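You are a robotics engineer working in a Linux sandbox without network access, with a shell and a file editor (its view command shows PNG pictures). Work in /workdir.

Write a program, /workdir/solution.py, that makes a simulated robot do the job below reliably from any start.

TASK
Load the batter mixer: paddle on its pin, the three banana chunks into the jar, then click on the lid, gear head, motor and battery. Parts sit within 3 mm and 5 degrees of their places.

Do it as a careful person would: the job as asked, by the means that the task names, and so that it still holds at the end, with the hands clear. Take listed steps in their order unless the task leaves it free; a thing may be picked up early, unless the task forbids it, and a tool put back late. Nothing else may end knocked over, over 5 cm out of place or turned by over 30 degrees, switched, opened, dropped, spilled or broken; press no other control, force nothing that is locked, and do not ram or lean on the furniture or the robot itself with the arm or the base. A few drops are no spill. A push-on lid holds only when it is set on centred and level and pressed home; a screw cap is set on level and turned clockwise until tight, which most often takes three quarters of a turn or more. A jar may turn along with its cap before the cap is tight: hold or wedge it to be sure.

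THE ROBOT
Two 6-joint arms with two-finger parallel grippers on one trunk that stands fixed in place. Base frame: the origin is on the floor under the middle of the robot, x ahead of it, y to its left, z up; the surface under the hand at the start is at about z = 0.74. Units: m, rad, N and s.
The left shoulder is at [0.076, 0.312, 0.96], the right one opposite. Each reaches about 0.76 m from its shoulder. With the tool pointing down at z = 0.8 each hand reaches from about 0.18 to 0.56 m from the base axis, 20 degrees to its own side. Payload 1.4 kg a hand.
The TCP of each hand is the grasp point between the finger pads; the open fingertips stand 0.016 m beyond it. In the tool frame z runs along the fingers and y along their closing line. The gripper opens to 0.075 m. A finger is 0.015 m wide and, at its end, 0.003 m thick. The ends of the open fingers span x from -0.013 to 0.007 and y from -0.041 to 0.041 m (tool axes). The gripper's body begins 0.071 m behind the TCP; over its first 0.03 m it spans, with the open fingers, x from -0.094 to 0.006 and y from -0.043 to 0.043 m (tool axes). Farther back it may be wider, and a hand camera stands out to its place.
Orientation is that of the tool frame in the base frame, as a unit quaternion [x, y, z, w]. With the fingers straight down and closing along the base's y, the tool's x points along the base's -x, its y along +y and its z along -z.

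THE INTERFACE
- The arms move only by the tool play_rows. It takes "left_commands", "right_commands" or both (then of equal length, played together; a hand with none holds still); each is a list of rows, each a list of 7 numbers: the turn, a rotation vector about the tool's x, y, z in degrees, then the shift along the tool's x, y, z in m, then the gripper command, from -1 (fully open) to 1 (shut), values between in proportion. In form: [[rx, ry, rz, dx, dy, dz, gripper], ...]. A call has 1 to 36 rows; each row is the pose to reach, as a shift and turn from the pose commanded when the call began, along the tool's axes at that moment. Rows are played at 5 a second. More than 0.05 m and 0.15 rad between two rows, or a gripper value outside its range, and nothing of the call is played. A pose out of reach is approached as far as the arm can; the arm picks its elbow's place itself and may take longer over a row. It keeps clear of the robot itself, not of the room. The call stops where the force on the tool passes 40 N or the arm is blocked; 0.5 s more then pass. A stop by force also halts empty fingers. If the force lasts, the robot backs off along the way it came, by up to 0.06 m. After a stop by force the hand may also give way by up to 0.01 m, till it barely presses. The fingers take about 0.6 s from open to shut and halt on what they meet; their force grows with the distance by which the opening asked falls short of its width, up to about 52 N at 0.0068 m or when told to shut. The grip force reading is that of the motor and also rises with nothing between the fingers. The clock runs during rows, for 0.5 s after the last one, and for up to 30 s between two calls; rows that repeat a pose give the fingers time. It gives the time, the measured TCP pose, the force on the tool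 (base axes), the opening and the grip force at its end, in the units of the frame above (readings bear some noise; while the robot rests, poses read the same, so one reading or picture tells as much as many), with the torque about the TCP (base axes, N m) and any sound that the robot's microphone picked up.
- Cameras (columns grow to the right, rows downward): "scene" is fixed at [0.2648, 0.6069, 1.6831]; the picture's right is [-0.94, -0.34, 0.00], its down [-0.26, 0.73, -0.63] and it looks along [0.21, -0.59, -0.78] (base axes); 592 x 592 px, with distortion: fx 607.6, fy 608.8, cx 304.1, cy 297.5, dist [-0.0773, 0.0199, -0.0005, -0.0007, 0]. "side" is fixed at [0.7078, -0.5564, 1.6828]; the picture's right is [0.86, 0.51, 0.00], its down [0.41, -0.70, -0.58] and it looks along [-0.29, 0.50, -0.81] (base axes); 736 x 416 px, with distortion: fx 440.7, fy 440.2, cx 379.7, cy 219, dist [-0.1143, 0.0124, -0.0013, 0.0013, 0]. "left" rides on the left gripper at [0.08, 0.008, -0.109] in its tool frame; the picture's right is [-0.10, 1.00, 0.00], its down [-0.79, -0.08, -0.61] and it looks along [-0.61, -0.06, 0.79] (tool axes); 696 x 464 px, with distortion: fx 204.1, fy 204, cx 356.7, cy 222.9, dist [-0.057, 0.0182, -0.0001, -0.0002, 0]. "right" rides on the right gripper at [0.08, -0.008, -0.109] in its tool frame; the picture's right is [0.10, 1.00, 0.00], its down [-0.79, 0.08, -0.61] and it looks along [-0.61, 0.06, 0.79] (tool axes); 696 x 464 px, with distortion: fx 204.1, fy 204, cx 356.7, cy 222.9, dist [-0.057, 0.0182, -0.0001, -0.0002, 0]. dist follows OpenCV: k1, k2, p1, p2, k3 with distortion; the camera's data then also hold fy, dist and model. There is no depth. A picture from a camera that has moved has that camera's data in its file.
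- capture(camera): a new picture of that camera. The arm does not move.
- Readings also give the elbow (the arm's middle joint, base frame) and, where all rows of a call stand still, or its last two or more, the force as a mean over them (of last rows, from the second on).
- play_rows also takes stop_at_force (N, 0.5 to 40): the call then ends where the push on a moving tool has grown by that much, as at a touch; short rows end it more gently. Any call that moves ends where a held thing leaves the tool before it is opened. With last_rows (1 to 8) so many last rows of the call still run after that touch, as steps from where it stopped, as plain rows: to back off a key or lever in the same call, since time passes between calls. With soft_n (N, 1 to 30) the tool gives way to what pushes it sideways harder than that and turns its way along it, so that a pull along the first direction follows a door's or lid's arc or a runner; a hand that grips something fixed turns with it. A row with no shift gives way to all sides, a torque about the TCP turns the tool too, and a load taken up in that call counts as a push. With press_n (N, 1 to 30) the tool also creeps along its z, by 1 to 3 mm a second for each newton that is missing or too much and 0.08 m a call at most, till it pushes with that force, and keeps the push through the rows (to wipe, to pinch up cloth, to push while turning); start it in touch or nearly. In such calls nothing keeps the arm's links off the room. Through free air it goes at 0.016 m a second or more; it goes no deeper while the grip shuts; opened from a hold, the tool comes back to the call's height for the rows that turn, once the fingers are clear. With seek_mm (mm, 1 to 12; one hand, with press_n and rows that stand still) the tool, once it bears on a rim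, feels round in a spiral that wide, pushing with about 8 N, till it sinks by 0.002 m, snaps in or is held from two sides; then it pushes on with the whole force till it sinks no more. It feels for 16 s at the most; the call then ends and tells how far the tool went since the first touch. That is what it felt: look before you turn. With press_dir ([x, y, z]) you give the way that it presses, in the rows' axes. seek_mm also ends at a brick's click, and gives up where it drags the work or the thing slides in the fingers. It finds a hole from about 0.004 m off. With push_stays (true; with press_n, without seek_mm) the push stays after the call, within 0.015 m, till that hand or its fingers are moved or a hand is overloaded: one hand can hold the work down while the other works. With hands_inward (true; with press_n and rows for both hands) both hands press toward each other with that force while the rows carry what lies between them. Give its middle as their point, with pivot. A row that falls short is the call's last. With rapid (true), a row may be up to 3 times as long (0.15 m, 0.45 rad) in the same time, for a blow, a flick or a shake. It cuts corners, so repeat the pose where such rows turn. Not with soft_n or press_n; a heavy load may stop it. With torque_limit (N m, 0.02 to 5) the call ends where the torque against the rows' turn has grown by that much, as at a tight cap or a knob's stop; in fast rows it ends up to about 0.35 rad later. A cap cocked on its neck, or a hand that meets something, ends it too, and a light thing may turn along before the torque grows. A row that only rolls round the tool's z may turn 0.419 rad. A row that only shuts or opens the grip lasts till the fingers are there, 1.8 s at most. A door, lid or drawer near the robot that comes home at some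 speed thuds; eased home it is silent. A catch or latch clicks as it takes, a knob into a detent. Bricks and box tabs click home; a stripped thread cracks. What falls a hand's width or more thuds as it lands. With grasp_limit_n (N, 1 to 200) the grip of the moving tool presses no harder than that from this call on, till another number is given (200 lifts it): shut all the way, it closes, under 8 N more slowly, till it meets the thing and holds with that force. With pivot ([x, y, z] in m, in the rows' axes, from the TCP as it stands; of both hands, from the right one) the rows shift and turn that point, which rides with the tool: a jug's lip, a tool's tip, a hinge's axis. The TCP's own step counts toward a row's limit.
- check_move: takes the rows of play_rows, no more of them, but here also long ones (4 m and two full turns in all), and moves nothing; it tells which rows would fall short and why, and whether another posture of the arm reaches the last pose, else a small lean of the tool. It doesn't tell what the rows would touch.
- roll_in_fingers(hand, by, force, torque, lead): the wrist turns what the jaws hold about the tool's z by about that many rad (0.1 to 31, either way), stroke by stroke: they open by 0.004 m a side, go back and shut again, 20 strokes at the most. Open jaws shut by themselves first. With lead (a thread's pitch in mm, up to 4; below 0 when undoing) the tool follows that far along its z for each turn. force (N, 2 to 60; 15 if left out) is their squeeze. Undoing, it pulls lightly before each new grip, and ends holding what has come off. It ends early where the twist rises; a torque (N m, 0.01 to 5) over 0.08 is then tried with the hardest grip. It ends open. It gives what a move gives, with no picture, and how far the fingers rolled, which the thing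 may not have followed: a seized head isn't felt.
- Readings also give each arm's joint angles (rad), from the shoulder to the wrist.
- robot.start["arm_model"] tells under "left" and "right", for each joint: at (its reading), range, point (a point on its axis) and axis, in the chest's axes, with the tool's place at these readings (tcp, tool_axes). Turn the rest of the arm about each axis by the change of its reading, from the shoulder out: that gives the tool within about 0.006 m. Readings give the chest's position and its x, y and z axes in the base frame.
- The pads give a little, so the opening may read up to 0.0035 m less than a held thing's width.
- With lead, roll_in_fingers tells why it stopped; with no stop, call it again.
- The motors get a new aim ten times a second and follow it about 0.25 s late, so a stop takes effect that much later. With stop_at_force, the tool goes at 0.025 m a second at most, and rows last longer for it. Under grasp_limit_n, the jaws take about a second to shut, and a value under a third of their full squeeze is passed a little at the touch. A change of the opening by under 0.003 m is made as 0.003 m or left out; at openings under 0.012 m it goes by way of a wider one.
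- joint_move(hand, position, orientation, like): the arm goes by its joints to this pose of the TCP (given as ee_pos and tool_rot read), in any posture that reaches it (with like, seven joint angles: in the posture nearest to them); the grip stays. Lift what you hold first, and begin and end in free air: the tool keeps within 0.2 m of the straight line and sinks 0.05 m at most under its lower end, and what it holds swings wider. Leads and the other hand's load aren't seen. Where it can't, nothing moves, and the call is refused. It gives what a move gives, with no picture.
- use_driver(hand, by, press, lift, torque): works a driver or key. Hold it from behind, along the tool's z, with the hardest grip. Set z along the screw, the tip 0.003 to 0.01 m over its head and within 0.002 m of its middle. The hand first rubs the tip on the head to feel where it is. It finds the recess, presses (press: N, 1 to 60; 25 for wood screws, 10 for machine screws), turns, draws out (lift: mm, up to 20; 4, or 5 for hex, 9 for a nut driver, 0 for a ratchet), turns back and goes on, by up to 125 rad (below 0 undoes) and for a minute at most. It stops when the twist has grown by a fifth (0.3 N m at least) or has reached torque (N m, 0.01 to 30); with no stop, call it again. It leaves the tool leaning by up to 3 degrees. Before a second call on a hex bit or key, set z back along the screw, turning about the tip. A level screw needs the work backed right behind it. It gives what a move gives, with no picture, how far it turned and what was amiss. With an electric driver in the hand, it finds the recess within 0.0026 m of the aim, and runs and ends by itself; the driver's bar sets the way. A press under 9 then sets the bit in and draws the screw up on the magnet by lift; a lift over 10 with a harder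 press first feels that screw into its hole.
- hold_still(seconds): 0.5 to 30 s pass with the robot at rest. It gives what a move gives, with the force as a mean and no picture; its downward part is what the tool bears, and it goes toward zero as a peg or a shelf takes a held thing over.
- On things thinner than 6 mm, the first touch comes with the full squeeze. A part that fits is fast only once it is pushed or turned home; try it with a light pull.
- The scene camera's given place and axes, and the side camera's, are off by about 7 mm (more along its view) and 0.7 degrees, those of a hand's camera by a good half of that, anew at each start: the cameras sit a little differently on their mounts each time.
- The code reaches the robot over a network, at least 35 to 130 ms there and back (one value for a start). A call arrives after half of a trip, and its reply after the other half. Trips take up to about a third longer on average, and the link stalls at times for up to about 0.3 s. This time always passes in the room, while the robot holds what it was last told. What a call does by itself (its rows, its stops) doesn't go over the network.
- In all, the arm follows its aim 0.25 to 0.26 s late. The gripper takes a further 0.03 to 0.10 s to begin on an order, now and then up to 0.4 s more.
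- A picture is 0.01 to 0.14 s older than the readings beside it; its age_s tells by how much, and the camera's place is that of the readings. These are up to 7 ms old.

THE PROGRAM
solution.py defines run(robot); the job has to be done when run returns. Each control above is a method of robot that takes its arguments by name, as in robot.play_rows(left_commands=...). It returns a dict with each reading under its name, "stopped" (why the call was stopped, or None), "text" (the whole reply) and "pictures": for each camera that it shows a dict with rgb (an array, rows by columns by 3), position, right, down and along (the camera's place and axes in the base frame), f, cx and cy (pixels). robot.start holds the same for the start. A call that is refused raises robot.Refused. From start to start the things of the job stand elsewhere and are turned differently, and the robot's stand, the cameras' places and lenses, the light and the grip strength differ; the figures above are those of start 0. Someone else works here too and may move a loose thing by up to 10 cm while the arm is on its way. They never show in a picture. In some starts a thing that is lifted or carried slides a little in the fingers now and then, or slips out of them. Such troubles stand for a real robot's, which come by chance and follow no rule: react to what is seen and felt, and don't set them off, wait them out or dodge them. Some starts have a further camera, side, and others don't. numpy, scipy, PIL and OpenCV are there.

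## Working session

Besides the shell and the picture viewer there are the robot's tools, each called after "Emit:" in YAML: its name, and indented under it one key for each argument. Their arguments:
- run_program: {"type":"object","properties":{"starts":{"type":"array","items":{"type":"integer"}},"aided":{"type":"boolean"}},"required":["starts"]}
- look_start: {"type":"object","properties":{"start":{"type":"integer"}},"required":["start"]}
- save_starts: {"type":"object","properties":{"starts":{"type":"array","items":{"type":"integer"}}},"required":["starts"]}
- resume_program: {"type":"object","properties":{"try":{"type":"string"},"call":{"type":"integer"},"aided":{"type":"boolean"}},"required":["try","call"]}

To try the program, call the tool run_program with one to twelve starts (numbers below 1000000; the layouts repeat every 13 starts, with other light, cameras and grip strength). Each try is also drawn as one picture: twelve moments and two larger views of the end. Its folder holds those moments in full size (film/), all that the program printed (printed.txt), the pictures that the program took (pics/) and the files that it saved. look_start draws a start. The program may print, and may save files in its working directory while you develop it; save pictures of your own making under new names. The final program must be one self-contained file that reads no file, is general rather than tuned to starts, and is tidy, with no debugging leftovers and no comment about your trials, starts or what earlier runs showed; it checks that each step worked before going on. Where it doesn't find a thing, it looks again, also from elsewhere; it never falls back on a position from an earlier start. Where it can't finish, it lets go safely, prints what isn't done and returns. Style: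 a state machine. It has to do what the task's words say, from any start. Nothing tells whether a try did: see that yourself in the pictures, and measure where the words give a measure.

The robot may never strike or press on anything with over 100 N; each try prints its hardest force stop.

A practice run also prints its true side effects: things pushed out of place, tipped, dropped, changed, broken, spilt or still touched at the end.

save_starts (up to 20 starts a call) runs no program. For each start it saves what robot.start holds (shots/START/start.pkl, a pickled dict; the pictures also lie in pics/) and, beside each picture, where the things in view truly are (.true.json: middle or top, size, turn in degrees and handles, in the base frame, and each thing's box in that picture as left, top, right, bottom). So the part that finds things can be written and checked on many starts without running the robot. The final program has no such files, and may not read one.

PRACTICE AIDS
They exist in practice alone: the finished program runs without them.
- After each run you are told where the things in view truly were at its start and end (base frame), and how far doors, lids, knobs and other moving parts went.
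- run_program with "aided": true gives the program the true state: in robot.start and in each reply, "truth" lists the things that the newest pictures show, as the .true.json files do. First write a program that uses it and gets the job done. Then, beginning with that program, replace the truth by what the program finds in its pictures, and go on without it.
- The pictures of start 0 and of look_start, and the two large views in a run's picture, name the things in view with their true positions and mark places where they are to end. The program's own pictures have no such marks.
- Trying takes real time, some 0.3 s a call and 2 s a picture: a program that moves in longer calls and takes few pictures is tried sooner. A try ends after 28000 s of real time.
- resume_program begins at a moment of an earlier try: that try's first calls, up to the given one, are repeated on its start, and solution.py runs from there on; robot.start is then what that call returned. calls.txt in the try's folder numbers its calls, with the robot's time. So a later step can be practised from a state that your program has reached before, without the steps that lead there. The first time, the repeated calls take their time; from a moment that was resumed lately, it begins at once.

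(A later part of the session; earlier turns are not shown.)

```bash
cd /workdir; cat src/p5_plan.py
```

```text
# ---------------------------------------------------------------- planning

OTHER = {"left": "right", "right": "left"}
SPINS = np.array([pose(rz(angle)) for angle in np.arange(36) * 10 * DEG])
HAND_CORNERS = {side: np.vstack([PALM.corners, CUFF.corners, CAMERA_CASE[side].corners]) for side in SIDES}
DETOURS = np.pad([(-0.15, 0, 0), (-0.3, 0.1, 0.1), (-0.3, 0.3, 0), (-0.55, 0.25, 0.2), (-0.6, 0.6, -0.1),
                  (-0.9, 0.6, 0.2), (0, -0.3, 0.3), (0, -0.6, 0.6)], ((0, 0), (1, 2)))
ROOMY_LOW, ROOMY_HIGH = np.array([[-1.3, -1.43, 0.52, -1.43, 0.44, -1.96], [1.3, 1.95, 2.85, 1.43, 2.7, 1.96]])
LEAFLET_FOOT, LEAFLET_LEAN, LEAFLET_HALF_WIDTH = 0.135, 0.35, 0.36
LEAST_REACH = 0.22
STAGING_COST, ROLLING_COST, CRAMPED = 2.0, 0.3, 9.0
HOVER, ABOVE, JAR_SHIFT = 4 * MM, 30 * MM, 38 * MM
STAGING_SPOTS = [(x, y, z) for x, z in ((-0.19, TABLE_TOP - BOARD_TOP), (-0.05, 0)) for y in np.arange(-4, 5) * 0.085]

Pick = namedtuple("Pick", "cost side grasp opening staged")


def lookout(side, inward, reach, height, tilt):
    """Joint angles with the hand swung in toward the robot's middle and leaning forward, both by degrees."""
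    heading = SIDES[side] * inward * DEG
    place = shoulder(side) * [1, 1, 0] + [reach * np.cos(heading), reach * np.sin(heading), height]
    return solve_joints(side, pose(leaning(heading, tilt * DEG), place))


PARKED = {side: lookout(side, 0, 0.33, 0.97, 32) for side in SIDES}


def strain(q):
    """How awkward postures are; without end where they leave no room for corrections."""
    roomy = ((q > ROOMY_LOW) & (q < ROOMY_HIGH)).all(axis=-1)
    cost = (3 * np.maximum(abs(q[..., 0]) - 0.8, 0) ** 2 + 10 * np.maximum(1.0 - q[..., 2], 0) ** 2
            + 2 * np.maximum(q[..., 2] - 2.3, 0) ** 2 + 0.6 * (q[..., 4] - np.pi / 2) ** 2 + 0.15 * q[..., 5] ** 2)
    return np.where(roomy, cost, np.inf)


def crowding(slack):
    cost = 0.4 * np.maximum(1 - slack / (5 * MM), 0) ** 2 + np.maximum(-slack / MM, 0)
    return np.where(slack > -7 * MM, cost, np.inf)


class Room:
    """What one arm has to keep clear of, at some opening and perhaps with a thing in hand."""

    def __init__(self, scene, side, width, skip=(), others=None, close=()):
        self.side, self.width, self.board, self.table = side, width, inverse(scene.board), scene.table
        tool = scene.tools[side]
        things = [thing for thing in scene.things() if thing not in skip]
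        held = [apply(thing.local, thing.shape.skin) for thing in things if thing.parent is tool]
        self.load = held[0] if held else np.zeros((0, 3))
        self.things = [(thing.shape, inverse(thing.pose()), apply(thing.pose(), thing.shape.skin), thing.middle(),
                        0 if thing.kind is SAUCER or thing in close else 5 * MM)
                       for thing in things if thing.parent is not tool]
        other = scene.tools[OTHER[side]]
        others = [other.true_joints()] if others is None else others
        self.blocks = [(block, inverse(T), apply(T, block.middle))
                       for q in others for block, T in arm_blocks(other.side, q, OPENING)]
        self.leaflet = max([LEAFLET_FOOT] + [apply(self.board, each[2])[:, 0].max() for each in self.things])
        fingers = [apply(place, block.corners) for block, place in gripper_blocks(width)[:4]]
        self.tips = np.vstack(fingers + [HAND_CORNERS[side]])

    def floor_slack(self, points, margins):
        local = apply(self.board, points)
        before = self.leaflet + LEAFLET_LEAN * local[..., 2] - local[..., 0] + 10 * MM
        beside = np.maximum(abs(local[..., 1]) - LEAFLET_HALF_WIDTH, 0)
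        gaps = [points[..., 2] - TABLE_TOP, BOARD.distance(local), before + beside, PLINTH.distance(points),
                CABINET.distance(local - [0, self.table, 0])]
        return (np.min(gaps, axis=0) - margins).min(axis=-1)

    def rough_slack(self, tools):
        """Room between the hand and the furniture, board or leaflet, for many tool poses at once."""
        points = np.einsum("nij,kj->nki", tools[:, :3, :3], self.tips) + tools[:, None, :3, 3]
        return self.floor_slack(points, 0.04 * np.linalg.norm(self.tips, axis=1))

    def slack(self, q):
        """Room to spare round the arm, beyond a margin that grows with the distance from the fingers."""
        T, blocks = forward(self.side, q), arm_blocks(self.side, q, self.width)
        points = np.vstack([apply(place, block.points) for block, place in blocks] + [apply(T, self.load)])
        margins = np.minimum(0.04 * np.linalg.norm(points - T[:3, 3], axis=1), 15 * MM)
        reach = np.hypot(*(T[:3, 3] - shoulder(self.side))[:2])
        slack = min(self.floor_slack(points, margins), reach - LEAST_REACH, 40 * MM)
        for shape, back, skin, middle, berth in self.things:
            near = np.linalg.norm(points - middle, axis=1) < 0.08 + max(shape.height / 2, 0.05)
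            if near.any():
                gaps = [block.distance(apply(inverse(place), skin)).min() - margin * MM
                        for (block, place), margin in zip(blocks, (0, 1, 0, 1, 3, 4, 4))]
                gaps.append((shape.distance(apply(back, points[near])) - margins[near]).min())
                slack = min(slack, min(gaps) - berth)
        for block, back, middle in self.blocks:
            near = np.linalg.norm(points - middle, axis=1) < block.span + 0.07
            if near.any():
                slack = min(slack, block.distance(apply(back, points[near])).min() - 25 * MM)
        return slack

    def rough_cost(self, ways, extra=0.0):
        """For rows of tool poses, what it costs to reach all of a row, leaving the things aside."""
        cost = np.zeros(ways.shape[:-3]) + extra
        for stage in range(ways.shape[-3]):
            left = np.isfinite(cost)
            cost[left] += strain(solve_joints(self.side, ways[left, stage])) / ways.shape[-3]
        left = np.isfinite(cost)
        cost[left] += crowding(self.rough_slack(ways[left, 0]))
        return cost

    def choose(self, ways, extra=0.0, checks=(), tries=150):
        """Of rows of tool poses, the cheapest whose poses are all clear: (cost, index), or (inf, None).

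        The checks give further costs for a row's index, and are asked only where it matters.
        """
        rough, best = self.rough_cost(ways, extra), (np.inf, None)
        for i in np.argsort(rough)[:tries]:
            if rough[i] >= best[0]:
                break
            cost = rough[i]
            for q in solve_joints(self.side, ways[i]):
                if cost < best[0]:
                    cost += 0.5 * crowding(self.slack(q))
            for check in checks:
                if cost < best[0]:
                    cost += check(i)
            best = min(best, (cost, i), key=lambda each: each[0])
        return best

    def toll(self, start, T):
        """Nothing if there is a free way from some joint angles to a tool pose, else without end."""
        return 0 if self.route(start, solve_joints(self.side, T)) else np.inf

    def route(self, start, goal):
        """Joint waypoints to a goal that keep clear of everything, or None."""
        return self.route_with(18 * MM, start, goal) or self.route_with(8 * MM, start, goal)

    def route_with(self, berth, start, goal):
        ends = [(forward(self.side, q)[:3, 3], min(self.slack(q), berth) - 2 * MM) for q in (start, goal)]

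        def clear(a, b):
            points = np.linspace(a, b, int(2.5 * steps_between(self.side, a, b)) + 2)[1:]
            for q in points[np.argsort(np.arange(len(points)) % 4)]:
                place = forward(self.side, q)[:3, 3]
                if self.slack(q) < min(berth, *(slack + 0.1 * np.linalg.norm(place - end) for end, slack in ends)):
                    return False
            return True

        def detours(q, moves):
            points = np.clip(q + moves, JOINT_LOW + 0.1, JOINT_HIGH - 0.1)
            return [q] + [point for point in points if clear(q, point)]

        if clear(start, goal):
            return [goal]
        shuffle = np.random.default_rng(0).normal
        varied = [DETOURS * shuffle(1, 0.3, DETOURS.shape) + shuffle(0, 0.2, DETOURS.shape) for _ in range(4)]
        for moves in (DETOURS, *varied):
            pairs = sorted(itertools.product(detours(start, moves), detours(goal, moves)),
                           key=lambda pair: abs(pair[0] - start).sum() + abs(pair[1] - goal).sum())
            for a, b in pairs[1:]:
                if clear(a, b):
                    return [a, b, goal]
        return None


def access(scene, side, tools):
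    """A check of tool poses by their index: whether the arm can get there as things stand now."""
    room, start = Room(scene, side, scene.widths[side]), scene.tools[side].true_joints()
    return lambda i: room.toll(start, tools[i])


def stand_off(tools):
    """Where the hand looks from before it reaches for a thing."""
    return shifted(tools, 22 * MM * UP - 55 * MM * tools[..., :3, 2])


def lift_height(kind):
    return 50 * MM if kind is PADDLE else 35 * MM


def picking(tools, kind):
    """For tool poses at a thing, all the poses that the hand goes through to take it up."""
    before = stand_off(tools)
    return np.stack([tools, (tools + before) / 2, before, lifted(tools, lift_height(kind))], axis=-3)


def clear_height(kind):
    """How far over its seat a part is well clear of the jar and of what is on it."""
    return JAR.shape.height - kind.seat + ABOVE / 2 if kind is PADDLE else kind.travel + ABOVE


def seating(tools, kind):
    return np.stack([tools, lifted(tools, clear_height(kind))], axis=-3)


def grasps(kind):
    """Tool poses in a thing's frame, closing across its axis, each with how little it is liked."""
    options = [(pose(leaning(0, lean * DEG), UP * height) @ pose(p=-UP * short * MM),
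                0.15 * rank + 0.06 * short + 0.15 * ((abs(lean) - 40) / 30) ** 2)
               for lean in range(-75, 151, 5)
               for rank, height in enumerate(kind.grip_heights) for short in (0, 5, 10)]
    return np.array([grasp for grasp, _ in options]), np.array([cost for _, cost in options])


def turns_from(T, tools):
    """The angles by which tool poses are turned from one pose."""
    return np.arccos(np.clip((np.einsum("nij,ij->n", tools[:, :3, :3], T[:3, :3]) - 1) / 2, -1, 1))


def fit_to_press(grasp, leeway):
    """Whether the tool leans so that it can press the thing home and its camera can watch."""
    return abs(np.arctan2(-grasp[2, 0], -grasp[2, 2]) - 47.5 * DEG) < 27.5 * DEG + leeway and abs(grasp[2, 1]) < 0.1


class Planner:
    """Finds how to hold a thing so that it can be fitted, if need be after setting it down another way."""

    def __init__(self, scene, thing):
        self.scene, self.thing, self.kind = scene, thing, thing.kind
        self.grasps, self.liking = grasps(self.kind)
        self.rooms = {side: Room(scene, side, self.kind.opening, [thing], [PARKED[OTHER[side]]], scene.things(JAR))
                      for side in SIDES}
        self.seat = scene.one(JAR).pose() @ pose(p=UP * self.kind.seat)
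        self.fitting = {side: np.array([self.fitting_cost(side, grasp) for grasp in self.grasps]) for side in SIDES}
        self.stages = None

    def fitting_cost(self, side, grasp):
        if self.kind is CHUNK:
            return 0.0 if np.isfinite(self.rooms[side].rough_cost(self.over_jar(side)[:, None])).any() else np.inf
        if not fit_to_press(grasp, 1 * DEG):
            return np.inf
        return 2 * self.rooms[side].choose(seating(self.seat @ SPINS @ grasp, self.kind), tries=3)[0]

    def over_jar(self, side):
        place = apply(self.seat, UP * (JAR.shape.height + 50 * MM))
        return np.array([pose(leaning(bearing(side, place), tilt * DEG), place) for tilt in (30, 50, 65)])

    def staging_places(self):
        """Free poses on the board or before it, each with what it costs to go on from there."""
        if self.stages is None:
            lying = [rz(angle) @ ry(90 * DEG) @ rz(90 * DEG) for angle in np.arange(12) * 30 * DEG]
            turns = lying * (self.kind is not LID) + [np.eye(3)] * (self.kind is not PADDLE)
            spots = [spot for spot in apply(self.scene.board, STAGING_SPOTS) if all(
                np.hypot(*(spot - thing.middle())[:2]) > thing.shape.radius + 0.08 for thing in self.scene.things())]
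            skin, height = self.kind.shape.skin, self.kind.shape.height
            places = np.array([pose(R, spot - R[:, 2] * height / 2 * [1, 1, 0] - UP * (skin @ R[2]).min())
                               for spot in spots for R in turns])
            onward = np.full(len(places), np.inf)
            for side in SIDES:
                total = self.liking + self.fitting[side]
                costs = (total[i] + self.staging_costs(side, places, self.grasps[i]).min(axis=1)
                         for i in np.argsort(total)[:np.isfinite(total).sum()])
                for cost in itertools.islice((each for each in costs if np.isfinite(each).any()), 12):
                    onward = np.minimum(onward, cost)
            onward += ROLLING_COST * (places[:, 2, 2] < 0.5)
            self.stages = places[np.isfinite(onward)], onward[np.isfinite(onward)]
        return self.stages

    def staging_costs(self, side, places, grasp):
        return self.rooms[side].rough_cost(picking(places[:, None] @ SPINS @ grasp, self.kind)[:, :, ::2])

    def holds(self):
        """Tool poses round the thing as it rests, with each one's grasp and how far it is off square."""
        T = self.thing.pose()
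        lying = abs(T[2, 2]) < 0.5
        if lying:
            T = T @ pose(rz(np.arctan2(T[2, 1], T[2, 0])))
        tools = (T @ SPINS @ self.grasps[:, None]).reshape(-1, 4, 4)
        grasp = np.repeat(np.arange(len(self.grasps)), len(SPINS))
        keep = (tools[:, 2, 2] < -0.2) & (abs(tools[:, 2, 1]) < 0.55)
        skews = np.repeat([0, -10, 10, -20, 20, -27, 27] if lying else [0], keep.sum())
        tools, grasp = np.resize(tools[keep], (len(skews), 4, 4)), np.resize(grasp[keep], len(skews))
        for skew in set(skews):
            tools[skews == skew, :3, :3] = rz(skew * DEG) @ tools[skews == skew, :3, :3]
        return tools, grasp, abs(skews)

    def pick(self, hand=None, like=None, unlike=()):
        """The cheapest way to take the thing up, or None.

        If given, it is with that hand and turned much like one tool pose, and rather unlike some others.
        """
        (tools, grasp, skews), options = self.holds(), []
        if hand:
            alike = turns_from(like, tools) < 13 * DEG
            tools, grasp, skews = tools[alike], grasp[alike], skews[alike]
        ways, dislike = picking(tools, self.kind), self.liking[grasp]
        for T in unlike:
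            if np.linalg.norm(T[:3, 3] - self.thing.middle()) < 50 * MM:
                dislike = dislike + np.maximum(1 - turns_from(T, tools) / (35 * DEG), 0)
        for staged, side in itertools.product((False, True), [hand] if hand else SIDES):
            if staged and (any(each.cost < STAGING_COST for each in options) or not len(self.staging_places()[0])):
                break
            opening = OPENING if staged and self.kind.grip_radius > 20 * MM else self.kind.opening
            room = Room(self.scene, side, opening, others=[PARKED[OTHER[side]]], close=[self.thing])
            checks = [] if hand else [lambda i: room.toll(PARKED[side], ways[i, 2])]
            if staged:
                (places, onward), known = self.staging_places(), {}

                def later(i):
                    if grasp[i] not in known:
                        setting_down = self.staging_costs(side, places, self.grasps[grasp[i]]).min(axis=1)
                        known[grasp[i]] = (setting_down + onward).min()
                    return known[grasp[i]] - onward.min()

                costs = STAGING_COST + onward.min() + dislike + 0.04 * skews
                cost, index = room.choose(ways, costs, [later, *checks], 1500)
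            else:
                costs = np.where(skews, np.inf, dislike + self.fitting[side][grasp])
                cost, index = room.choose(ways, costs, checks, 600)
            if index is not None:
                options.append(Pick(cost, side, inverse(self.thing.pose()) @ tools[index], opening, staged))
        return min(options, key=lambda each: each.cost, default=None)

    def seat_pose(self, side):
        """The pose of the tool with the held thing on its seat, or None if this hold will not do."""
        grasp = inverse(self.thing.local)
        ways = seating(self.seat @ SPINS @ grasp, self.kind)
        cost, index = self.rooms[side].choose(ways, checks=[access(self.scene, side, ways[:, -1])])
        return ways[index, 0] if cost < 6 and fit_to_press(grasp, 10 * DEG) else None

    def stage_pose(self, side):
        """The pose of the tool with the held thing set down for a better grasp, or None."""
        places, onward = self.staging_places()
        if not len(places):
            return None
        places = places[:, None] @ SPINS
        lowest = (places[..., 2, :3] @ self.kind.shape.skin.T).min(axis=2)
        places, rise = places.reshape(-1, 4, 4), (lowest[:, :1] - lowest).ravel()
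        ways = picking(lifted(places, rise[:, None]) @ inverse(self.thing.local), self.kind)
        costs = np.repeat(onward, len(SPINS)) + rise / (10 * MM)
        index = self.rooms[side].choose(ways, costs, [access(self.scene, side, ways[:, -1])])[1]
        return None if index is None else ways[index, 0]


def jar_shift(scene, thing, cost):
    """A small shift of the jar on the board that makes a thing much cheaper to take up, or None."""
    jar = scene.one(JAR)
    start, away, best = jar.local, unit((jar.middle() - thing.middle()) * [1, 1, 0]), None
    for angle in (0, 30, -30, 60, -60, 90, -90):
        shift = rz(angle * DEG) @ away * JAR_SHIFT
        jar.local = shifted(start, shift)
        gaps = [np.hypot(*(jar.middle() - other.middle())[:2]) - other.shape.radius
                for other in scene.things() if other is not jar]
        if scene.over_board(jar.middle()) > 42 * MM and min(gaps) > JAR.shape.radius + 15 * MM:
            pick = Planner(scene, thing).pick()
            if pick and pick.cost < min(cost, CRAMPED):
                cost, best = pick.cost, shift
    jar.local = start
    return best


def drop_pose(scene, side, chunk, taken):
    """A low tool pose from which a chunk falls into the jar away from the paddle and from earlier chunks."""
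    jar, room = scene.one(JAR).pose(), Room(scene, side, 2 * CHUNK.grip_radius + 6 * MM, close=scene.things(JAR))
    in_hand, heading = apply(chunk.local, UP * CHUNK.shape.height / 2), bearing(side, jar[:3, 3])
    tools, costs = [], []
    for around, depth, swing, tilt in itertools.product(range(0, 360, 20), (30, 20, 10, 0), (-30, 0, 30),
                                                        range(15, 70, 10)):
        spot = rz(around * DEG) @ [29 * MM, 0, JAR.shape.height - depth * MM]
        R = leaning(heading + swing * DEG, tilt * DEG)
        tools.append(pose(R, apply(jar, spot) - R @ in_hand))
        overlap = sum(max(0, 1 - np.hypot(*(spot - each)[:2]) / (40 * MM)) for each in taken)
        costs.append(0.025 * (30 - depth) + 3 * overlap)
    tools = np.array(tools)
    ways = np.stack([lifted(tools, height * MM) for height in (0, 20, 65)], axis=1)
    index = room.choose(ways, np.array(costs), [access(scene, side, ways[:, -1])], 500)[1]
    return None if index is None else tools[index]


def vantage(scene, side, target, others, across, best_dip):
    """Joint angles from which a hand's camera sees a place from near by, clear of some postures of the other arm.

    It looks as nearly as it can at right angles to the direction `across`, and down by `best_dip` degrees.
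    """
    room, mount = Room(scene, side, OPENING, others=others), inverse(camera_mount(side))
    screens = [(block, inverse(T)) for block, T in arm_blocks(OTHER[side], others[0], 50 * MM)]
    ring = target + 20 * MM * SPINS[::6, :3, 0]
    cameras, costs = [], []
    for heading, dip, distance, aside in itertools.product(np.arange(-130, 131, 10) * DEG, (14, 26, 40),
                                                           (0.16, 0.19, 0.22, 0.26, 0.31), (-32, -16, 0, 16, 32)):
        sight = rz(heading) @ ry(dip * DEG)[:, 0]
        R = rz(heading + aside * DEG) @ ry((70 + dip) * DEG) @ rz(90 * DEG)
        cameras.append(pose(R, target - sight * distance))
        skew = max(abs(np.cross(unit(across * [1, 1, 0]), rz(heading)[:, 0])[2]), 0.1)
        costs.append(8 * distance / skew + 0.012 * abs(dip - best_dip) + 0.003 * abs(aside))

    def hidden(i):
        eye = cameras[i][:3, 3]
        return 2 * np.any([block.hides(apply(back, ring), apply(back, eye)) for block, back in screens], axis=0).mean()

    tools = np.array(cameras) @ mount
    index = room.choose(tools[:, None], np.array(costs), [hidden, access(scene, side, tools)], 600)[1]
    return None if index is None else solve_joints(side, tools[index])
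```

```bash
cd /workdir; cat src/p3_vision.py
```

```text
# ---------------------------------------------------------------- pictures

WOOD_HUE = np.array([0.15, 0.3])
ALONG = np.arange(-0.8, 0.8, 2 * MM)
BOARD_MIDDLE = np.mgrid[0.43:0.62:0.01, -0.35:0.35:0.01, BOARD_TOP:1].reshape(3, -1).T


def middle_between(left_steps, right_steps, half_width, near, span):
    """The place along the board, near some other, that has a step in colour at a distance to either side."""
    places = np.arange(near - span, near + span, MM)
    scores = np.interp(places + half_width, ALONG, left_steps) * np.interp(places - half_width, ALONG, right_steps)
    return places[np.argmax(scores)]


def square(span, stride):
    """Offsets on a square grid."""
    count = int(span / stride)
    return np.mgrid[-count:count + 1, -count:count + 1].reshape(2, -1).T * stride


class Picture:
    """One camera picture, prepared for finding edges and paints in it."""

    def __init__(self, data, frame):
        self.frame = frame
        self.focal = np.array([data["f"], data.get("fy", data["f"])])
        self.centre = np.array([data["cx"], data["cy"]])
        self.lens = np.array(data.get("dist", np.zeros(5)), float)
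        rgb = np.asarray(data["rgb"], np.float32)[..., :3]
        self.size = np.array(rgb.shape[1::-1])
        self.light = cv2.GaussianBlur((rgb / 255) ** 2.2, (0, 0), 0.5)
        self.smooth = cv2.GaussianBlur(rgb, (0, 0), 0.7)
        frame.cast = frame.cast or self.colour_cast()
        self.paints = self.find_paints()
        gx, gy = [cv2.Sobel(self.smooth, -1, *axes) / 8 for axes in ((1, 0), (0, 1))]
        xx, xy, yy = [cv2.GaussianBlur((a * b).sum(axis=2), (0, 0), 1.0) for a, b in ((gx, gx), (gx, gy), (gy, gy))]
        self.grain = np.dstack([xx - yy, 2 * xy]) / (xx + yy + 25)[..., None]

    def colour_cast(self):
        """How far red is off against green, and green against blue, judged by the wood of the board."""
        pixels = self.project(apply(inverse(self.frame.pose()), BOARD_MIDDLE))
        hues = -np.diff(np.log(self.sample(self.smooth, pixels[None, self.contains(pixels)])[0] + 6))
        return tuple((np.median(hues, axis=0) - WOOD_HUE) * [1, 0.5])

    def find_paints(self):
        """For each paint a measure that is about 0 on the wood in view and 1 or more on that paint."""
        red, green, blue = np.log(cv2.GaussianBlur(self.smooth, (0, 0), 0.6) + 6).transpose(2, 0, 1)
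        a, b = red - green - self.frame.cast[0], green - blue - self.frame.cast[1]
        wood = (a > 0.06) & (a < 0.34) & (b > 0.16) & (green > 4.1)
        if wood.sum() < 2000:
            wood = green > 0
        bright = green - np.percentile(green[wood], 70)
        ruddy, tint = a - 0.3 * np.clip(b, 0, 1), a + b + 0.45 * bright
        ruddy, tint = ruddy - np.median(ruddy[wood]), tint - np.median(tint[wood])
        maps = np.ones(a.shape + (7,), np.float32)
        maps[..., TEAL] = np.minimum((0.08 - a) / 0.22, (b + 0.1) / 0.08)
        maps[..., ORANGE] = np.minimum(ruddy / 0.09, (bright + 1.6) / 0.4)
        maps[..., DARK] = (-0.3 - bright) / 0.55
        maps[..., WHITE] = np.min([-tint / 0.18, (a + 0.22) / 0.12, (bright + 1.1) / 0.4], axis=0)
        maps[..., BANANA] = np.min([-ruddy / 0.05, (a + 0.14) / 0.1, (b - 0.04) / 0.1, (bright + 1.2) / 0.4], axis=0)
        maps[..., BLUE] = np.minimum((0.16 - b) / 0.16, (bright + 1.3) / 0.4)
        return np.clip(maps, -0.5, 1.8)

    def project(self, points):
        """Pixels of points given in the camera's frame; what lies behind or far aside goes off the picture."""
        depth = np.maximum(points[..., 2], 0.01)
        x, y = np.clip(points[..., 0] / depth, -3, 3), np.clip(points[..., 1] / depth, -3, 3)
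        k1, k2, p1, p2, k3 = self.lens
        r2 = x * x + y * y
        bent = np.minimum(r2, 1.6 * np.sum((self.size / 2 / self.focal) ** 2))
        gain = 1 + bent * (k1 + bent * (k2 + bent * k3))
        pixels = np.stack([x * gain + 2 * p1 * x * y + p2 * (r2 + 2 * x * x),
                           y * gain + p1 * (r2 + 2 * y * y) + 2 * p2 * x * y], axis=-1) * self.focal + self.centre
        return np.where(points[..., 2:] > 0.02, pixels, -1000.0)

    def contains(self, pixels, margin=3):
        return ((pixels > margin) & (pixels < self.size - 1 - margin)).all(axis=-1)

    @staticmethod
    def sample(image, pixels, way=cv2.INTER_LINEAR):
        return cv2.remap(image, pixels.astype(np.float32), None, way, borderMode=cv2.BORDER_REPLICATE)

    def paint_at(self, pixels, paints):
        index = np.clip(np.round(pixels).astype(int), 0, self.size - 1)
        return self.paints[index[..., 1], index[..., 0], paints]

    def steps_across(self, board):
        """How sharply the colour changes across the width of the board, at each place along it and beyond."""
        strips = np.dstack(np.broadcast_arrays(np.linspace(-0.11, 0.11, 45), ALONG[:, None], 0))
        pixels = self.project(apply(inverse(self.frame.pose()) @ board, strips))
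        colours = np.log(self.sample(self.smooth, pixels) + 6)
        steps = np.linalg.norm(np.median(colours[:-4] - colours[4:], axis=1), axis=1)
        return gaussian_filter1d(maximum_filter1d(np.tanh(np.pad(steps, 2) / 0.15), 7), 3)

    def paint_fit(self, pixels, normals, paints):
        """Near 1 where the right paint lies just inside an edge and ends there."""
        inside, outside = self.paint_at(pixels - 2 * normals, paints), self.paint_at(pixels + 2 * normals, paints)
        fit = np.clip(0.5 + 1.5 * (inside - outside), 0, 1) * np.clip(0.45 + inside, 0.1, 1)
        return np.where(paints == ANY, 0.8, fit)

    def match(self, places, normals, paints):
        """For each row of places that an outline's points may have, how well the picture agrees."""
        facing = np.column_stack([normals[:, 0] ** 2 - normals[:, 1] ** 2, 2 * normals[:, 0] * normals[:, 1]])
        edge = np.maximum((self.sample(self.grain, places) * facing).sum(axis=2), -0.2)
        return (edge * (0.1 + self.paint_fit(places, normals, paints)) * self.contains(places)).mean(axis=1)

    def best_shift(self, trace, reach, passed_over):
        """The shift in pixels that best lays a traced outline on the picture, once some better ones are passed over."""
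        pick = trace.few(120)

        def best_of(shifts):
            scores = self.match(trace.pixels[pick] + shifts[:, None], trace.normals[pick], trace.paints[pick])
            return shifts[np.argmax(scores * (1 - 0.15 * ((shifts / max(reach, 4)) ** 2).sum(axis=1)))]

        shifts = square(reach + 2 * passed_over, max(1.5, reach / 20))
        for _ in range(passed_over):
            shifts = shifts[np.linalg.norm(shifts - best_of(shifts), axis=1) > 3.5]
        return best_of(best_of(shifts) + square(2 - passed_over, 1))

    def find_edges(self, trace, reach):
        """For each traced point, how far out along its normal the edge lies, and how sure that is."""
        offsets = np.arange(-np.ceil(reach) - 2, np.ceil(reach) + 2.1, 0.5)
        normals = trace.normals[:, None]
        places = trace.pixels[:, None] + offsets[:, None] * normals
        along = normals[..., ::-1] * [1, -1]
        light = sum(self.sample(self.light, places + k * along, cv2.INTER_CUBIC) for k in (-1, 0, 1))
        smooth = sum(self.sample(self.smooth, places + k * along) for k in (-1, 1)) / 2
        slope = np.linalg.norm(light[:, 4:-2] - light[:, 2:-4], axis=2)
        before, peak, after = slope[:, :-2], slope[:, 1:-1], slope[:, 2:]
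        contrast = np.linalg.norm(smooth[:, 6:-2] - smooth[:, 2:-6], axis=2)
        offsets, places = offsets[4:-4], places[:, 4:-4]
        paint = 0.1 + self.paint_fit(places, normals, trace.paints[:, None])
        merit = ((peak >= before) & (peak > after)) * np.sqrt(np.clip(contrast - 4, 0, 60)) * paint
        chosen = np.arange(len(merit)), np.argmax(merit * np.exp(-0.5 * (offsets / reach / 0.8) ** 2), axis=1)
        refined = 0.25 * (before - after)[chosen] / np.minimum((before - 2 * peak + after)[chosen], -1e-9)
        sure = (merit[chosen] > 0) * np.clip((contrast[chosen] - 5) / 12, 0, 1) * np.minimum(1.25 * paint[chosen], 1)
        return offsets[chosen[1]] + np.clip(refined, -0.25, 0.25), sure


class Trace:
    """Where a shape's edges should show in a picture, and how a shift or turn of the shape moves them."""

    def __init__(self, picture, shape, T, screens=(), spacing=2.5):
        camera = picture.frame.pose()
        eye, to_camera = camera[:3, 3], inverse(camera)
        self.scale = picture.focal[0] / max(np.linalg.norm(T[:3, 3] - eye), 0.1)
        own_eye = apply(inverse(T), eye)
        outline = shape.outline(own_eye, spacing / self.scale)
        keep = np.flatnonzero(~shape.hides(outline.points, own_eye))
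        whole = max(len(keep), 1)
        points = apply(T, outline.points)
        keep = keep[picture.contains(picture.project(apply(to_camera, points[keep])), 5)]
        for screen, place in screens:
            keep = keep[~screen.hides(apply(place, points[keep]), apply(place, eye))]
        points = self.points = points[keep]
        self.share, self.paints = len(keep) / whole, outline.paints[keep]
        self.pixels = picture.project(apply(to_camera, points))
        nudged = [picture.project(apply(to_camera, points + 1e-5 * axis)) for axis in np.eye(3)]
        motion = np.stack(nudged - self.pixels, axis=2) / 1e-5
        tangents = np.einsum("nij,nj->ni", motion, outline.tangents[keep] @ T[:3, :3].T)
        inwards = np.einsum("nij,nj->ni", motion, outline.inwards[keep] @ T[:3, :3].T)
        normals = unit(tangents)[:, ::-1] * [1, -1]
        self.normals = np.where(((normals * inwards).sum(axis=1) > 0)[:, None], -normals, normals)
        pull = np.einsum("ni,nij->nj", self.normals, motion)
        self.rows = np.hstack([pull, np.cross(points - T[:3, 3], pull)])

    def few(self, count):
        return np.linspace(0, len(self.pixels) - 1, min(len(self.pixels), count)).astype(int)

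    def usable(self):
        return len(self.pixels) >= (16 if self.share > 0.25 else 70)


# ---------------------------------------------------------------- what is where

SIGHT = 0.52
TRACKED, GLIMPSED, PLAIN_SIGHT = 0.3, 0.35, 0.68


class Frame:
    """A pose relative to a parent frame; its six errors are a block of the world's state."""

    def __init__(self, parent, local):
        self.parent, self.local = parent, local

    def pose(self):
        return self.local if self.parent is None else self.parent.pose() @ self.local

    def lineage(self):
        return [self] + (self.parent.lineage() if self.parent else [])

    def effect(self, point):
        """Shift of a point and turn, in base axes, for each of the six errors."""
        T = self.pose()
        effect = np.kron(np.eye(2), T[:3, :3])
        effect[:3, 3:] = np.cross(T[:3, :3].T, point - T[:3, 3]).T
        return effect

    def correct(self, start, errors):
        self.local = start @ pose(turn(errors[3:]), errors[:3])


class ToolFrame(Frame):
    """The true pose of a tool: the joints as read, plus an unknown offset on each."""

    def __init__(self, side, joints):
        super().__init__(None, np.zeros(6))
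        self.side, self.joints = side, joints

    def true_joints(self):
        return self.joints + self.local

    def pose(self):
        return forward(self.side, self.true_joints())

    def effect(self, point):
        return jacobian(self.side, self.true_joints(), point)

    def correct(self, start, errors):
        self.local = start + errors


class Camera(Frame):
    """A hand's camera, with the colour cast that its first picture shows."""

    cast = None


class Thing(Frame):
    def __init__(self, kind, local, shape=None):
        super().__init__(None, local)
        self.kind, self.shape, self.best_fit = kind, shape or kind.shape, 0

    def middle(self):
        return apply(self.pose(), UP * self.shape.height / 2)


class Estimate:
    """A Kalman filter over the poses of the tools, cameras and things, fed with edges."""

    def __init__(self):
        self.frames, self.covariance = [], np.zeros((0, 0))

    def block(self, frame):
        first = 6 * self.frames.index(frame)
        return slice(first, first + 6)

    def add(self, frame):
        self.frames.append(frame)
        self.covariance = np.pad(self.covariance, (0, 6))
        return frame

    def remove(self, frame):
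        for axis in (0, 1):
            self.covariance = np.delete(self.covariance, self.block(frame), axis)
        self.frames.remove(frame)

    def save(self):
        return list(self.frames), [frame.local for frame in self.frames], self.covariance.copy()

    def restore(self, saved):
        self.frames, self.covariance = list(saved[0]), saved[2].copy()
        for frame, local in zip(self.frames, saved[1]):
            frame.local = local

    def widen(self, frame, spread):
        self.covariance[self.block(frame), self.block(frame)] += np.diag(np.square(spread))

    def loosen(self, frame, shift, tilt, about=None, axes=np.eye(3)):
        """Add doubt about a frame: shifts along and turns round the given axes, about a point."""
        about = frame.pose()[:3, 3] if about is None else about
        spread = np.concatenate([np.broadcast_to(shift, 3), np.broadcast_to(tilt, 3)])
        root = np.linalg.solve(frame.effect(about), np.kron(np.eye(2), axes) * spread)
        self.covariance[self.block(frame), self.block(frame)] += root @ root.T

    def sensitivity(self, frame, other, point):
        """How the state's errors move a frame relative to another (None: the base)."""
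        matrix = np.zeros((6, len(self.covariance)))
        for sign, end in ((1, frame), (-1, other)):
            for link in end.lineage() if end else []:
                matrix[:, self.block(link)] += sign * link.effect(point)
        return matrix

    def attach(self, frame, parent):
        """Let a frame ride on another parent from now on."""
        T = frame.pose()
        change = np.eye(len(self.covariance))
        change[self.block(frame)] = np.linalg.solve(frame.effect(T[:3, 3]), self.sensitivity(frame, parent, T[:3, 3]))
        self.covariance = change @ self.covariance @ change.T
        frame.parent, frame.local = parent, T if parent is None else inverse(parent.pose()) @ T

    def fit(self, picture, frame, shape, screens=(), enough=0.5, passed_over=0):
        """Fit a shape to a picture. Returns the share of its edges found, or None if it is not in view.

        The state takes the fit up only if that share is enough. Where a thing is only being followed,
        its white faces may show against white.
        """
        saved, errors = self.save(), np.zeros(len(self.covariance))
        floor = np.diag(np.square([0.08 * MM] * 3 + [0.2 * DEG] * 3))
        quality = 0
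        for reach in (None, 6, 4, 3, 2, 1.5, 1.5):
            T = frame.pose()
            trace = Trace(picture, shape, T, screens)
            if not trace.usable():
                self.restore(saved)
                return None if reach is None else 0
            if enough <= TRACKED:
                trace.paints[trace.paints == WHITE] = ANY
            link = self.sensitivity(frame, picture.frame, T[:3, 3])
            prior, done = link @ self.covariance @ link.T, link @ errors
            doubt = np.sqrt(np.einsum("ni,ij,nj->n", trace.rows, prior, trace.rows).max())
            if reach is None:
                offsets = trace.normals @ picture.best_shift(trace, np.clip(3 * doubt, 3, 60), passed_over)
                sure, tolerance = np.full(len(offsets), min(1, 5 / len(offsets))), 1000
            else:
                reach = min(reach, 1.5 + 3 * doubt)
                offsets, sure = picture.find_edges(trace, reach)
                tolerance = 0.45 * reach
            rows = np.column_stack([trace.rows, trace.paints != ANY])
            misfit = offsets
            for _ in range(4):
                weights = sure / (1 + (misfit / tolerance) ** 2) ** 2 / (0.25 * max(reach or 4, 2)) ** 2
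                normal, drive = rows.T @ (rows * weights[:, None]), rows.T @ (weights * offsets)
                bias = normal[6, :6] / (normal[6, 6] + 0.2 ** -2)
                damping = np.linalg.inv(np.eye(6) + (normal[:6, :6] - np.outer(bias, normal[6, :6])) @ floor)
                weight = damping @ (normal[:6, :6] - np.outer(bias, normal[6, :6]))
                gain = np.linalg.inv(np.eye(6) + weight @ prior)
                pull = gain @ (damping @ (drive[:6] - bias * drive[6]) + weight @ done)
                misfit = offsets - trace.rows @ (prior @ pull - done)
            spread = self.covariance @ link.T
            errors = spread @ pull
            for each, start in zip(self.frames, saved[1]):
                each.correct(start, errors[self.block(each)])
            quality = np.mean(sure * np.exp(-0.5 * (misfit / 0.7) ** 2))
        surprise = pull @ prior @ pull
        quality /= max(1, (surprise / 25) ** 0.25)
        if quality < enough:
            self.restore(saved)
        else:
            self.covariance = self.covariance - spread @ gain @ weight @ spread.T
            self.covariance = (self.covariance + self.covariance.T) / 2
        return quality


def within(point, radius):
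    return lambda grid: np.linalg.norm(grid - point[:2], axis=-1) < radius


def resting_turns(kind, fallen):
    """Ways in which a thing may lie, as (turn, height of its patch over the surface)."""
    height, radius = kind.patch[0], kind.shape.radius
    ways = [(rz(a), height) for a in np.arange(8 if kind is PADDLE else 1) * 22.5 * DEG]
    if kind in (JAR, SAUCER):
        return ways
    if kind in (GEAR, BATTERY) or fallen:
        ways += [(rz(a) @ ry(25 * DEG), height) for a in np.arange(6) * 60 * DEG]
    if kind in (MOTOR, BATTERY) or (fallen and kind is not LID):
        ways += [(rz(a) @ ry(90 * DEG) @ rz(90 * DEG), kind.grip_radius) for a in np.arange(20) * 18 * DEG]
    if fallen and kind is not CHUNK and radius > kind.shape.height / 2:
        ways += [(rx(np.pi), kind.shape.height - height)]
    return ways


def much_alike(T, other):
    difference = abs(T - other)
    return difference[:3, :3].max() < 0.15 and difference[:3, 3].max() < 3 * MM


def propose(picture, kind, shape, screens, allowed, fallen):
    """Poses at which a kind of thing may be in a picture, the likeliest first."""
    cell = 4 * MM
    grid = np.mgrid[0.15:0.8:cell, -0.75:0.75:cell].transpose(1, 2, 0)
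    level, (_, inner, outer) = BOARD_TOP - 3 * MM, kind.patch
    radii = np.hypot(*np.mgrid[-24:25, -24:25]) * cell
    patch, round_it = (radii >= inner) & (radii <= outer), (radii > outer + 14 * MM) & (radii < outer + 30 * MM)
    kernel = patch / patch.sum() - round_it / round_it.sum()
    paint = np.clip(picture.paints[..., kind.paint], 0, 1.4)
    to_camera, eye = inverse(picture.frame.pose()), picture.frame.pose()[:3, 3]
    ways, found = resting_turns(kind, fallen), []

    def slide(T):
        score = 0
        for span, coarse in ((24 * MM + outer / 2, 2.4), (6 * MM, 1.2)):
            trace = Trace(picture, shape, T, screens, spacing=3)
            if len(trace.pixels) < 12:
                return 0, T
            pick = trace.few(70)
            shifts = np.pad(square(span, max(coarse / trace.scale, span / 18)), ((0, 0), (0, 1)))
            places = picture.project(apply(to_camera, trace.points[pick] + shifts[:, None]))
            scores = picture.match(places, trace.normals[pick], trace.paints[pick])
            T, score = shifted(T, shifts[np.argmax(scores)]), scores.max()
            if score < 0.2:
                break
        return (score - 0.2) * np.sqrt(len(trace.pixels)), T

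    for height in sorted({height for _, height in ways}):
        places = np.dstack([grid, np.full(grid.shape[:2], level + height)])
        pixels = picture.project(apply(to_camera, places))
        response = cv2.filter2D(picture.sample(paint, pixels), -1, kernel) * (picture.contains(pixels) & allowed(grid))
        peaks = (response >= cv2.dilate(response, np.ones((11, 11)))) & (response > 0.08)
        seeds = places[peaks][np.argsort(-response[peaks])]
        for screen, place in screens:
            seeds = seeds[~screen.hides(apply(place, seeds + UP * 0.01), apply(place, eye))]
        turns = [R for R, each in ways if each == height]
        for seed in seeds[:4 if kind.paint in (TEAL, ORANGE) else 12]:
            tried = [slide(pose(R, seed - R[:, 2] * kind.patch[0])) for R in turns]
            found += sorted(tried, key=lambda each: -each[0])[:4]
    found.sort(key=lambda each: -each[0])
    poses = [T for score, T in found if score > 0 and allowed(apply(T, UP * kind.patch[0])[:2])]
    return [T for i, T in enumerate(poses) if not any(much_alike(T, other) for other in poses[:i])]


class Scene(Estimate):
    """The two tools with their cameras, the board, and the things found so far."""

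    def __init__(self, joints):
        super().__init__()
        self.tools = {side: self.add(ToolFrame(side, joints[side])) for side in SIDES}
        self.cameras = {side: self.add(Camera(self.tools[side], camera_mount(side))) for side in SIDES}
        self.widths = dict.fromkeys(SIDES, OPENING)
        self.board, self.table, self.mixer = None, 0, JAR.shape
        for side in SIDES:
            self.widen(self.tools[side], np.array([1, 1.2, 1.2, 1.8, 1.5, 1.8]) * DEG)
            self.loosen(self.cameras[side], 2.5 * MM, 0.45 * DEG)

    def things(self, kind=None):
        return [frame for frame in self.frames if isinstance(frame, Thing) and kind in (None, frame.kind)]

    def one(self, kind):
        return next(iter(self.things(kind)), None)

    def shape_of(self, kind):
        return self.mixer if kind is JAR else kind.shape

    def join(self, part):
        """Make a fitted part a piece of the jar's shape; of the paddle only the shaft, as it is free to turn."""
        self.remove(part)
        shape = part.shape.first if part.kind is PADDLE else part.shape
        self.mixer = self.one(JAR).shape = Joined(self.mixer, shape, pose(p=UP * part.kind.seat))

    def move(self, side, joints, width):
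        """Take up new joint readings; play in the gears and sag make the offsets less certain."""
        tool = self.tools[side]
        travel = abs(joints - tool.joints)
        self.widen(tool, np.minimum(0.5 * travel, 0.15 * DEG) + np.sqrt(travel.max()) * 0.4 * DEG)
        tool.joints, self.widths[side] = joints, width

    def arm_blocks(self, side):
        return arm_blocks(side, self.tools[side].true_joints(), self.widths[side])

    def screens(self, picture, but=None):
        """All that may stand between a camera and a thing."""
        screens = [(thing.shape, thing.pose()) for thing in self.things()
                   if thing is not but and thing.kind is not SAUCER]
        for side in SIDES:
            screens += self.arm_blocks(side)[:6 if picture.frame is self.cameras[side] else None]
        return [(shape, inverse(T)) for shape, T in screens]

    def align_camera(self, picture, side):
        return self.fit(picture, self.tools[side], finger_edges(self.widths[side]), enough=0.6)

    def refit(self, picture, thing, enough=None):
        """Fit a known thing to a picture. Returns how well it shows: 0 if not well enough, None if out of view."""
        enough, screens, saved = enough or thing.kind.enough, self.screens(picture, thing), self.save()
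        quality = self.fit(picture, thing, thing.shape, screens, enough)
        if quality is not None and quality < 0.7:
            first = self.save()
            self.restore(saved)
            second = self.fit(picture, thing, thing.shape, screens, enough, passed_over=1)
            if second > quality + 0.06:
                quality = second
            else:
                self.restore(first)
        thing.best_fit = max(thing.best_fit, quality or 0)
        return quality and quality * (quality >= enough)

    def over_board(self, point):
        """How far a point lies inside the board's outline; below zero outside."""
        return 1 if self.board is None else (BOARD_SIZE - abs(apply(inverse(self.board), point)[:2])).min()

    def over_table(self, places):
        """How far places, given by x and y, lie inside the table's side edges; below zero outside."""
        board = np.eye(4) if self.board is None else self.board
        return TABLE_HALF_WIDTH - abs((places - board[:2, 3]) @ board[:2, 1] - self.table)

    def set_down(self, kind, T):
        """Add a thing near a pose, resting on the surface there."""
        thing = self.add(Thing(kind, T, self.shape_of(kind)))
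        inside, slope = self.over_board(thing.middle()), angle_between(T[:3, 2], UP)
        leans = 10 * DEG < slope < 70 * DEG
        level = BOARD_TOP if inside > 0 else TABLE_TOP
        level += 5 * MM * (kind is CHUNK and inside > 0)
        doubt = 7 * MM if leans or abs(inside) < 20 * MM else 3 * MM if kind is CHUNK else 0.7 * MM
        thing.local = lifted(T, level - apply(T, kind.shape.skin)[:, 2].min())
        tilt = 12 * DEG if leans else 0.5 * DEG if slope < 10 * DEG and kind is not CHUNK else 1.5 * DEG
        self.loosen(thing, [15 * MM, 15 * MM, doubt], [tilt, tilt, 12 * DEG], thing.middle())
        return thing

    def find(self, pictures, kind, allowed, fallen=False, guesses=()):
        """Search pictures for one more thing of a kind, and add the likeliest."""
        others = [thing for thing in self.things() if thing.parent is None and thing.kind not in (SAUCER, PEG)]
        saved, fits, shape = self.save(), [], self.shape_of(kind)
        for picture in pictures:
            screens, eye = self.screens(picture), picture.frame.pose()[:2, 3]
            screens += [(JAR_FILLING, inverse(jar.pose())) for jar in self.things(JAR) if kind is CHUNK]

            def vacant(grid):
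                free = allowed(grid) & (np.linalg.norm(grid - eye, axis=-1) < SIGHT) & (self.over_table(grid) > 0)
                for other in others:
                    size = min(other.shape.radius, other.kind.patch[2] + 5 * MM)
                    free = free & (np.linalg.norm(grid - other.middle()[:2], axis=-1) > size + 0.5 * kind.patch[2])
                return free

            places = [*guesses, *propose(picture, kind, shape, screens, vacant, fallen)[:8]]
            places += [T @ pose(rx(np.pi), UP * 2 * kind.patch[0]) for T in places[:3] if abs(T[2, 2]) < 0.2]
            for rank, T in enumerate(places):
                thing = self.set_down(kind, T)
                thing.best_fit = self.fit(picture, thing, shape, screens, kind.enough) or 0
                if thing.best_fit >= kind.enough and (rank < len(guesses) or allowed(thing.middle()[:2])):
                    evidence = (thing.best_fit - 0.3) * len(Trace(picture, shape, thing.pose(), screens).pixels)
                    favour = 1.15 if rank < len(guesses) else 1.05 if T[2, 2] > 0.99 else 1
                    fits.append((evidence * favour, self.save()))
                self.restore(saved)
        if not fits:
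            return None
        self.restore(max(fits, key=lambda each: each[0])[1])
        return self.frames[-1]

    def find_again(self, pictures, thing, fallen=False):
        """Look for a thing anew where it was, then round there. What is found takes its place, if anything is."""
        saved, T, middle = self.save(), thing.pose(), thing.middle()
        self.remove(thing)
        found = (self.find(pictures, thing.kind, within(middle, 30 * MM), fallen, [T])
                 or self.find(pictures, thing.kind, within(middle, 130 * MM), fallen))
        if not found:
            self.restore(saved)
        return found

    def find_board(self, pictures):
        """Find the board by its flanks, which are lighter than the table, and by its ends and those of the table."""
        flanks = np.array([(x * BOARD_SIZE[0], y, 0, x, 0, 0) for x in (1, -1) for y in np.linspace(-0.3, 0.3, 40)])
        probes = flanks[:, :3] + np.array([-6, -14, -24, 6, 14, 24])[:, None, None] * MM * flanks[:, 3:]
        views = [(inverse(picture.frame.pose()), picture) for picture in pictures]

        def score(board):
            total = 0
            for to_camera, picture in views:
                pixels = picture.project(apply(to_camera @ board, probes))
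                light = np.log(picture.sample(picture.smooth, pixels)[..., 1] + 6)
                wood = (picture.paint_at(pixels[:3], WHITE) < 0.6) & picture.contains(pixels).all(axis=0)
                total += (np.tanh((light[:3] - light[3:]) / 0.25) * wood * (light[3:] > light[:3] - 1)).sum()
            return total

        def best_near(board, span, count):
            shares = itertools.product(np.linspace(-1, 1, count), repeat=2)
            return max((board @ pose(rz(a * span), (b * span, 0, 0)) for a, b in shares), key=score)

        board = best_near(pose(p=(0.53, 0, BOARD_TOP)), 0.12, 31)
        ends = [picture.steps_across(board) for picture in pictures]
        table = middle_between(*ends, TABLE_HALF_WIDTH, 0, 0.2)
        middle = middle_between(*ends, BOARD_SIZE[1], table, TABLE_HALF_WIDTH - BOARD_SIZE[1] - 30 * MM)
        self.board, self.table = best_near(board @ pose(p=(0, middle, 0)), 0.012, 9), table - middle
```

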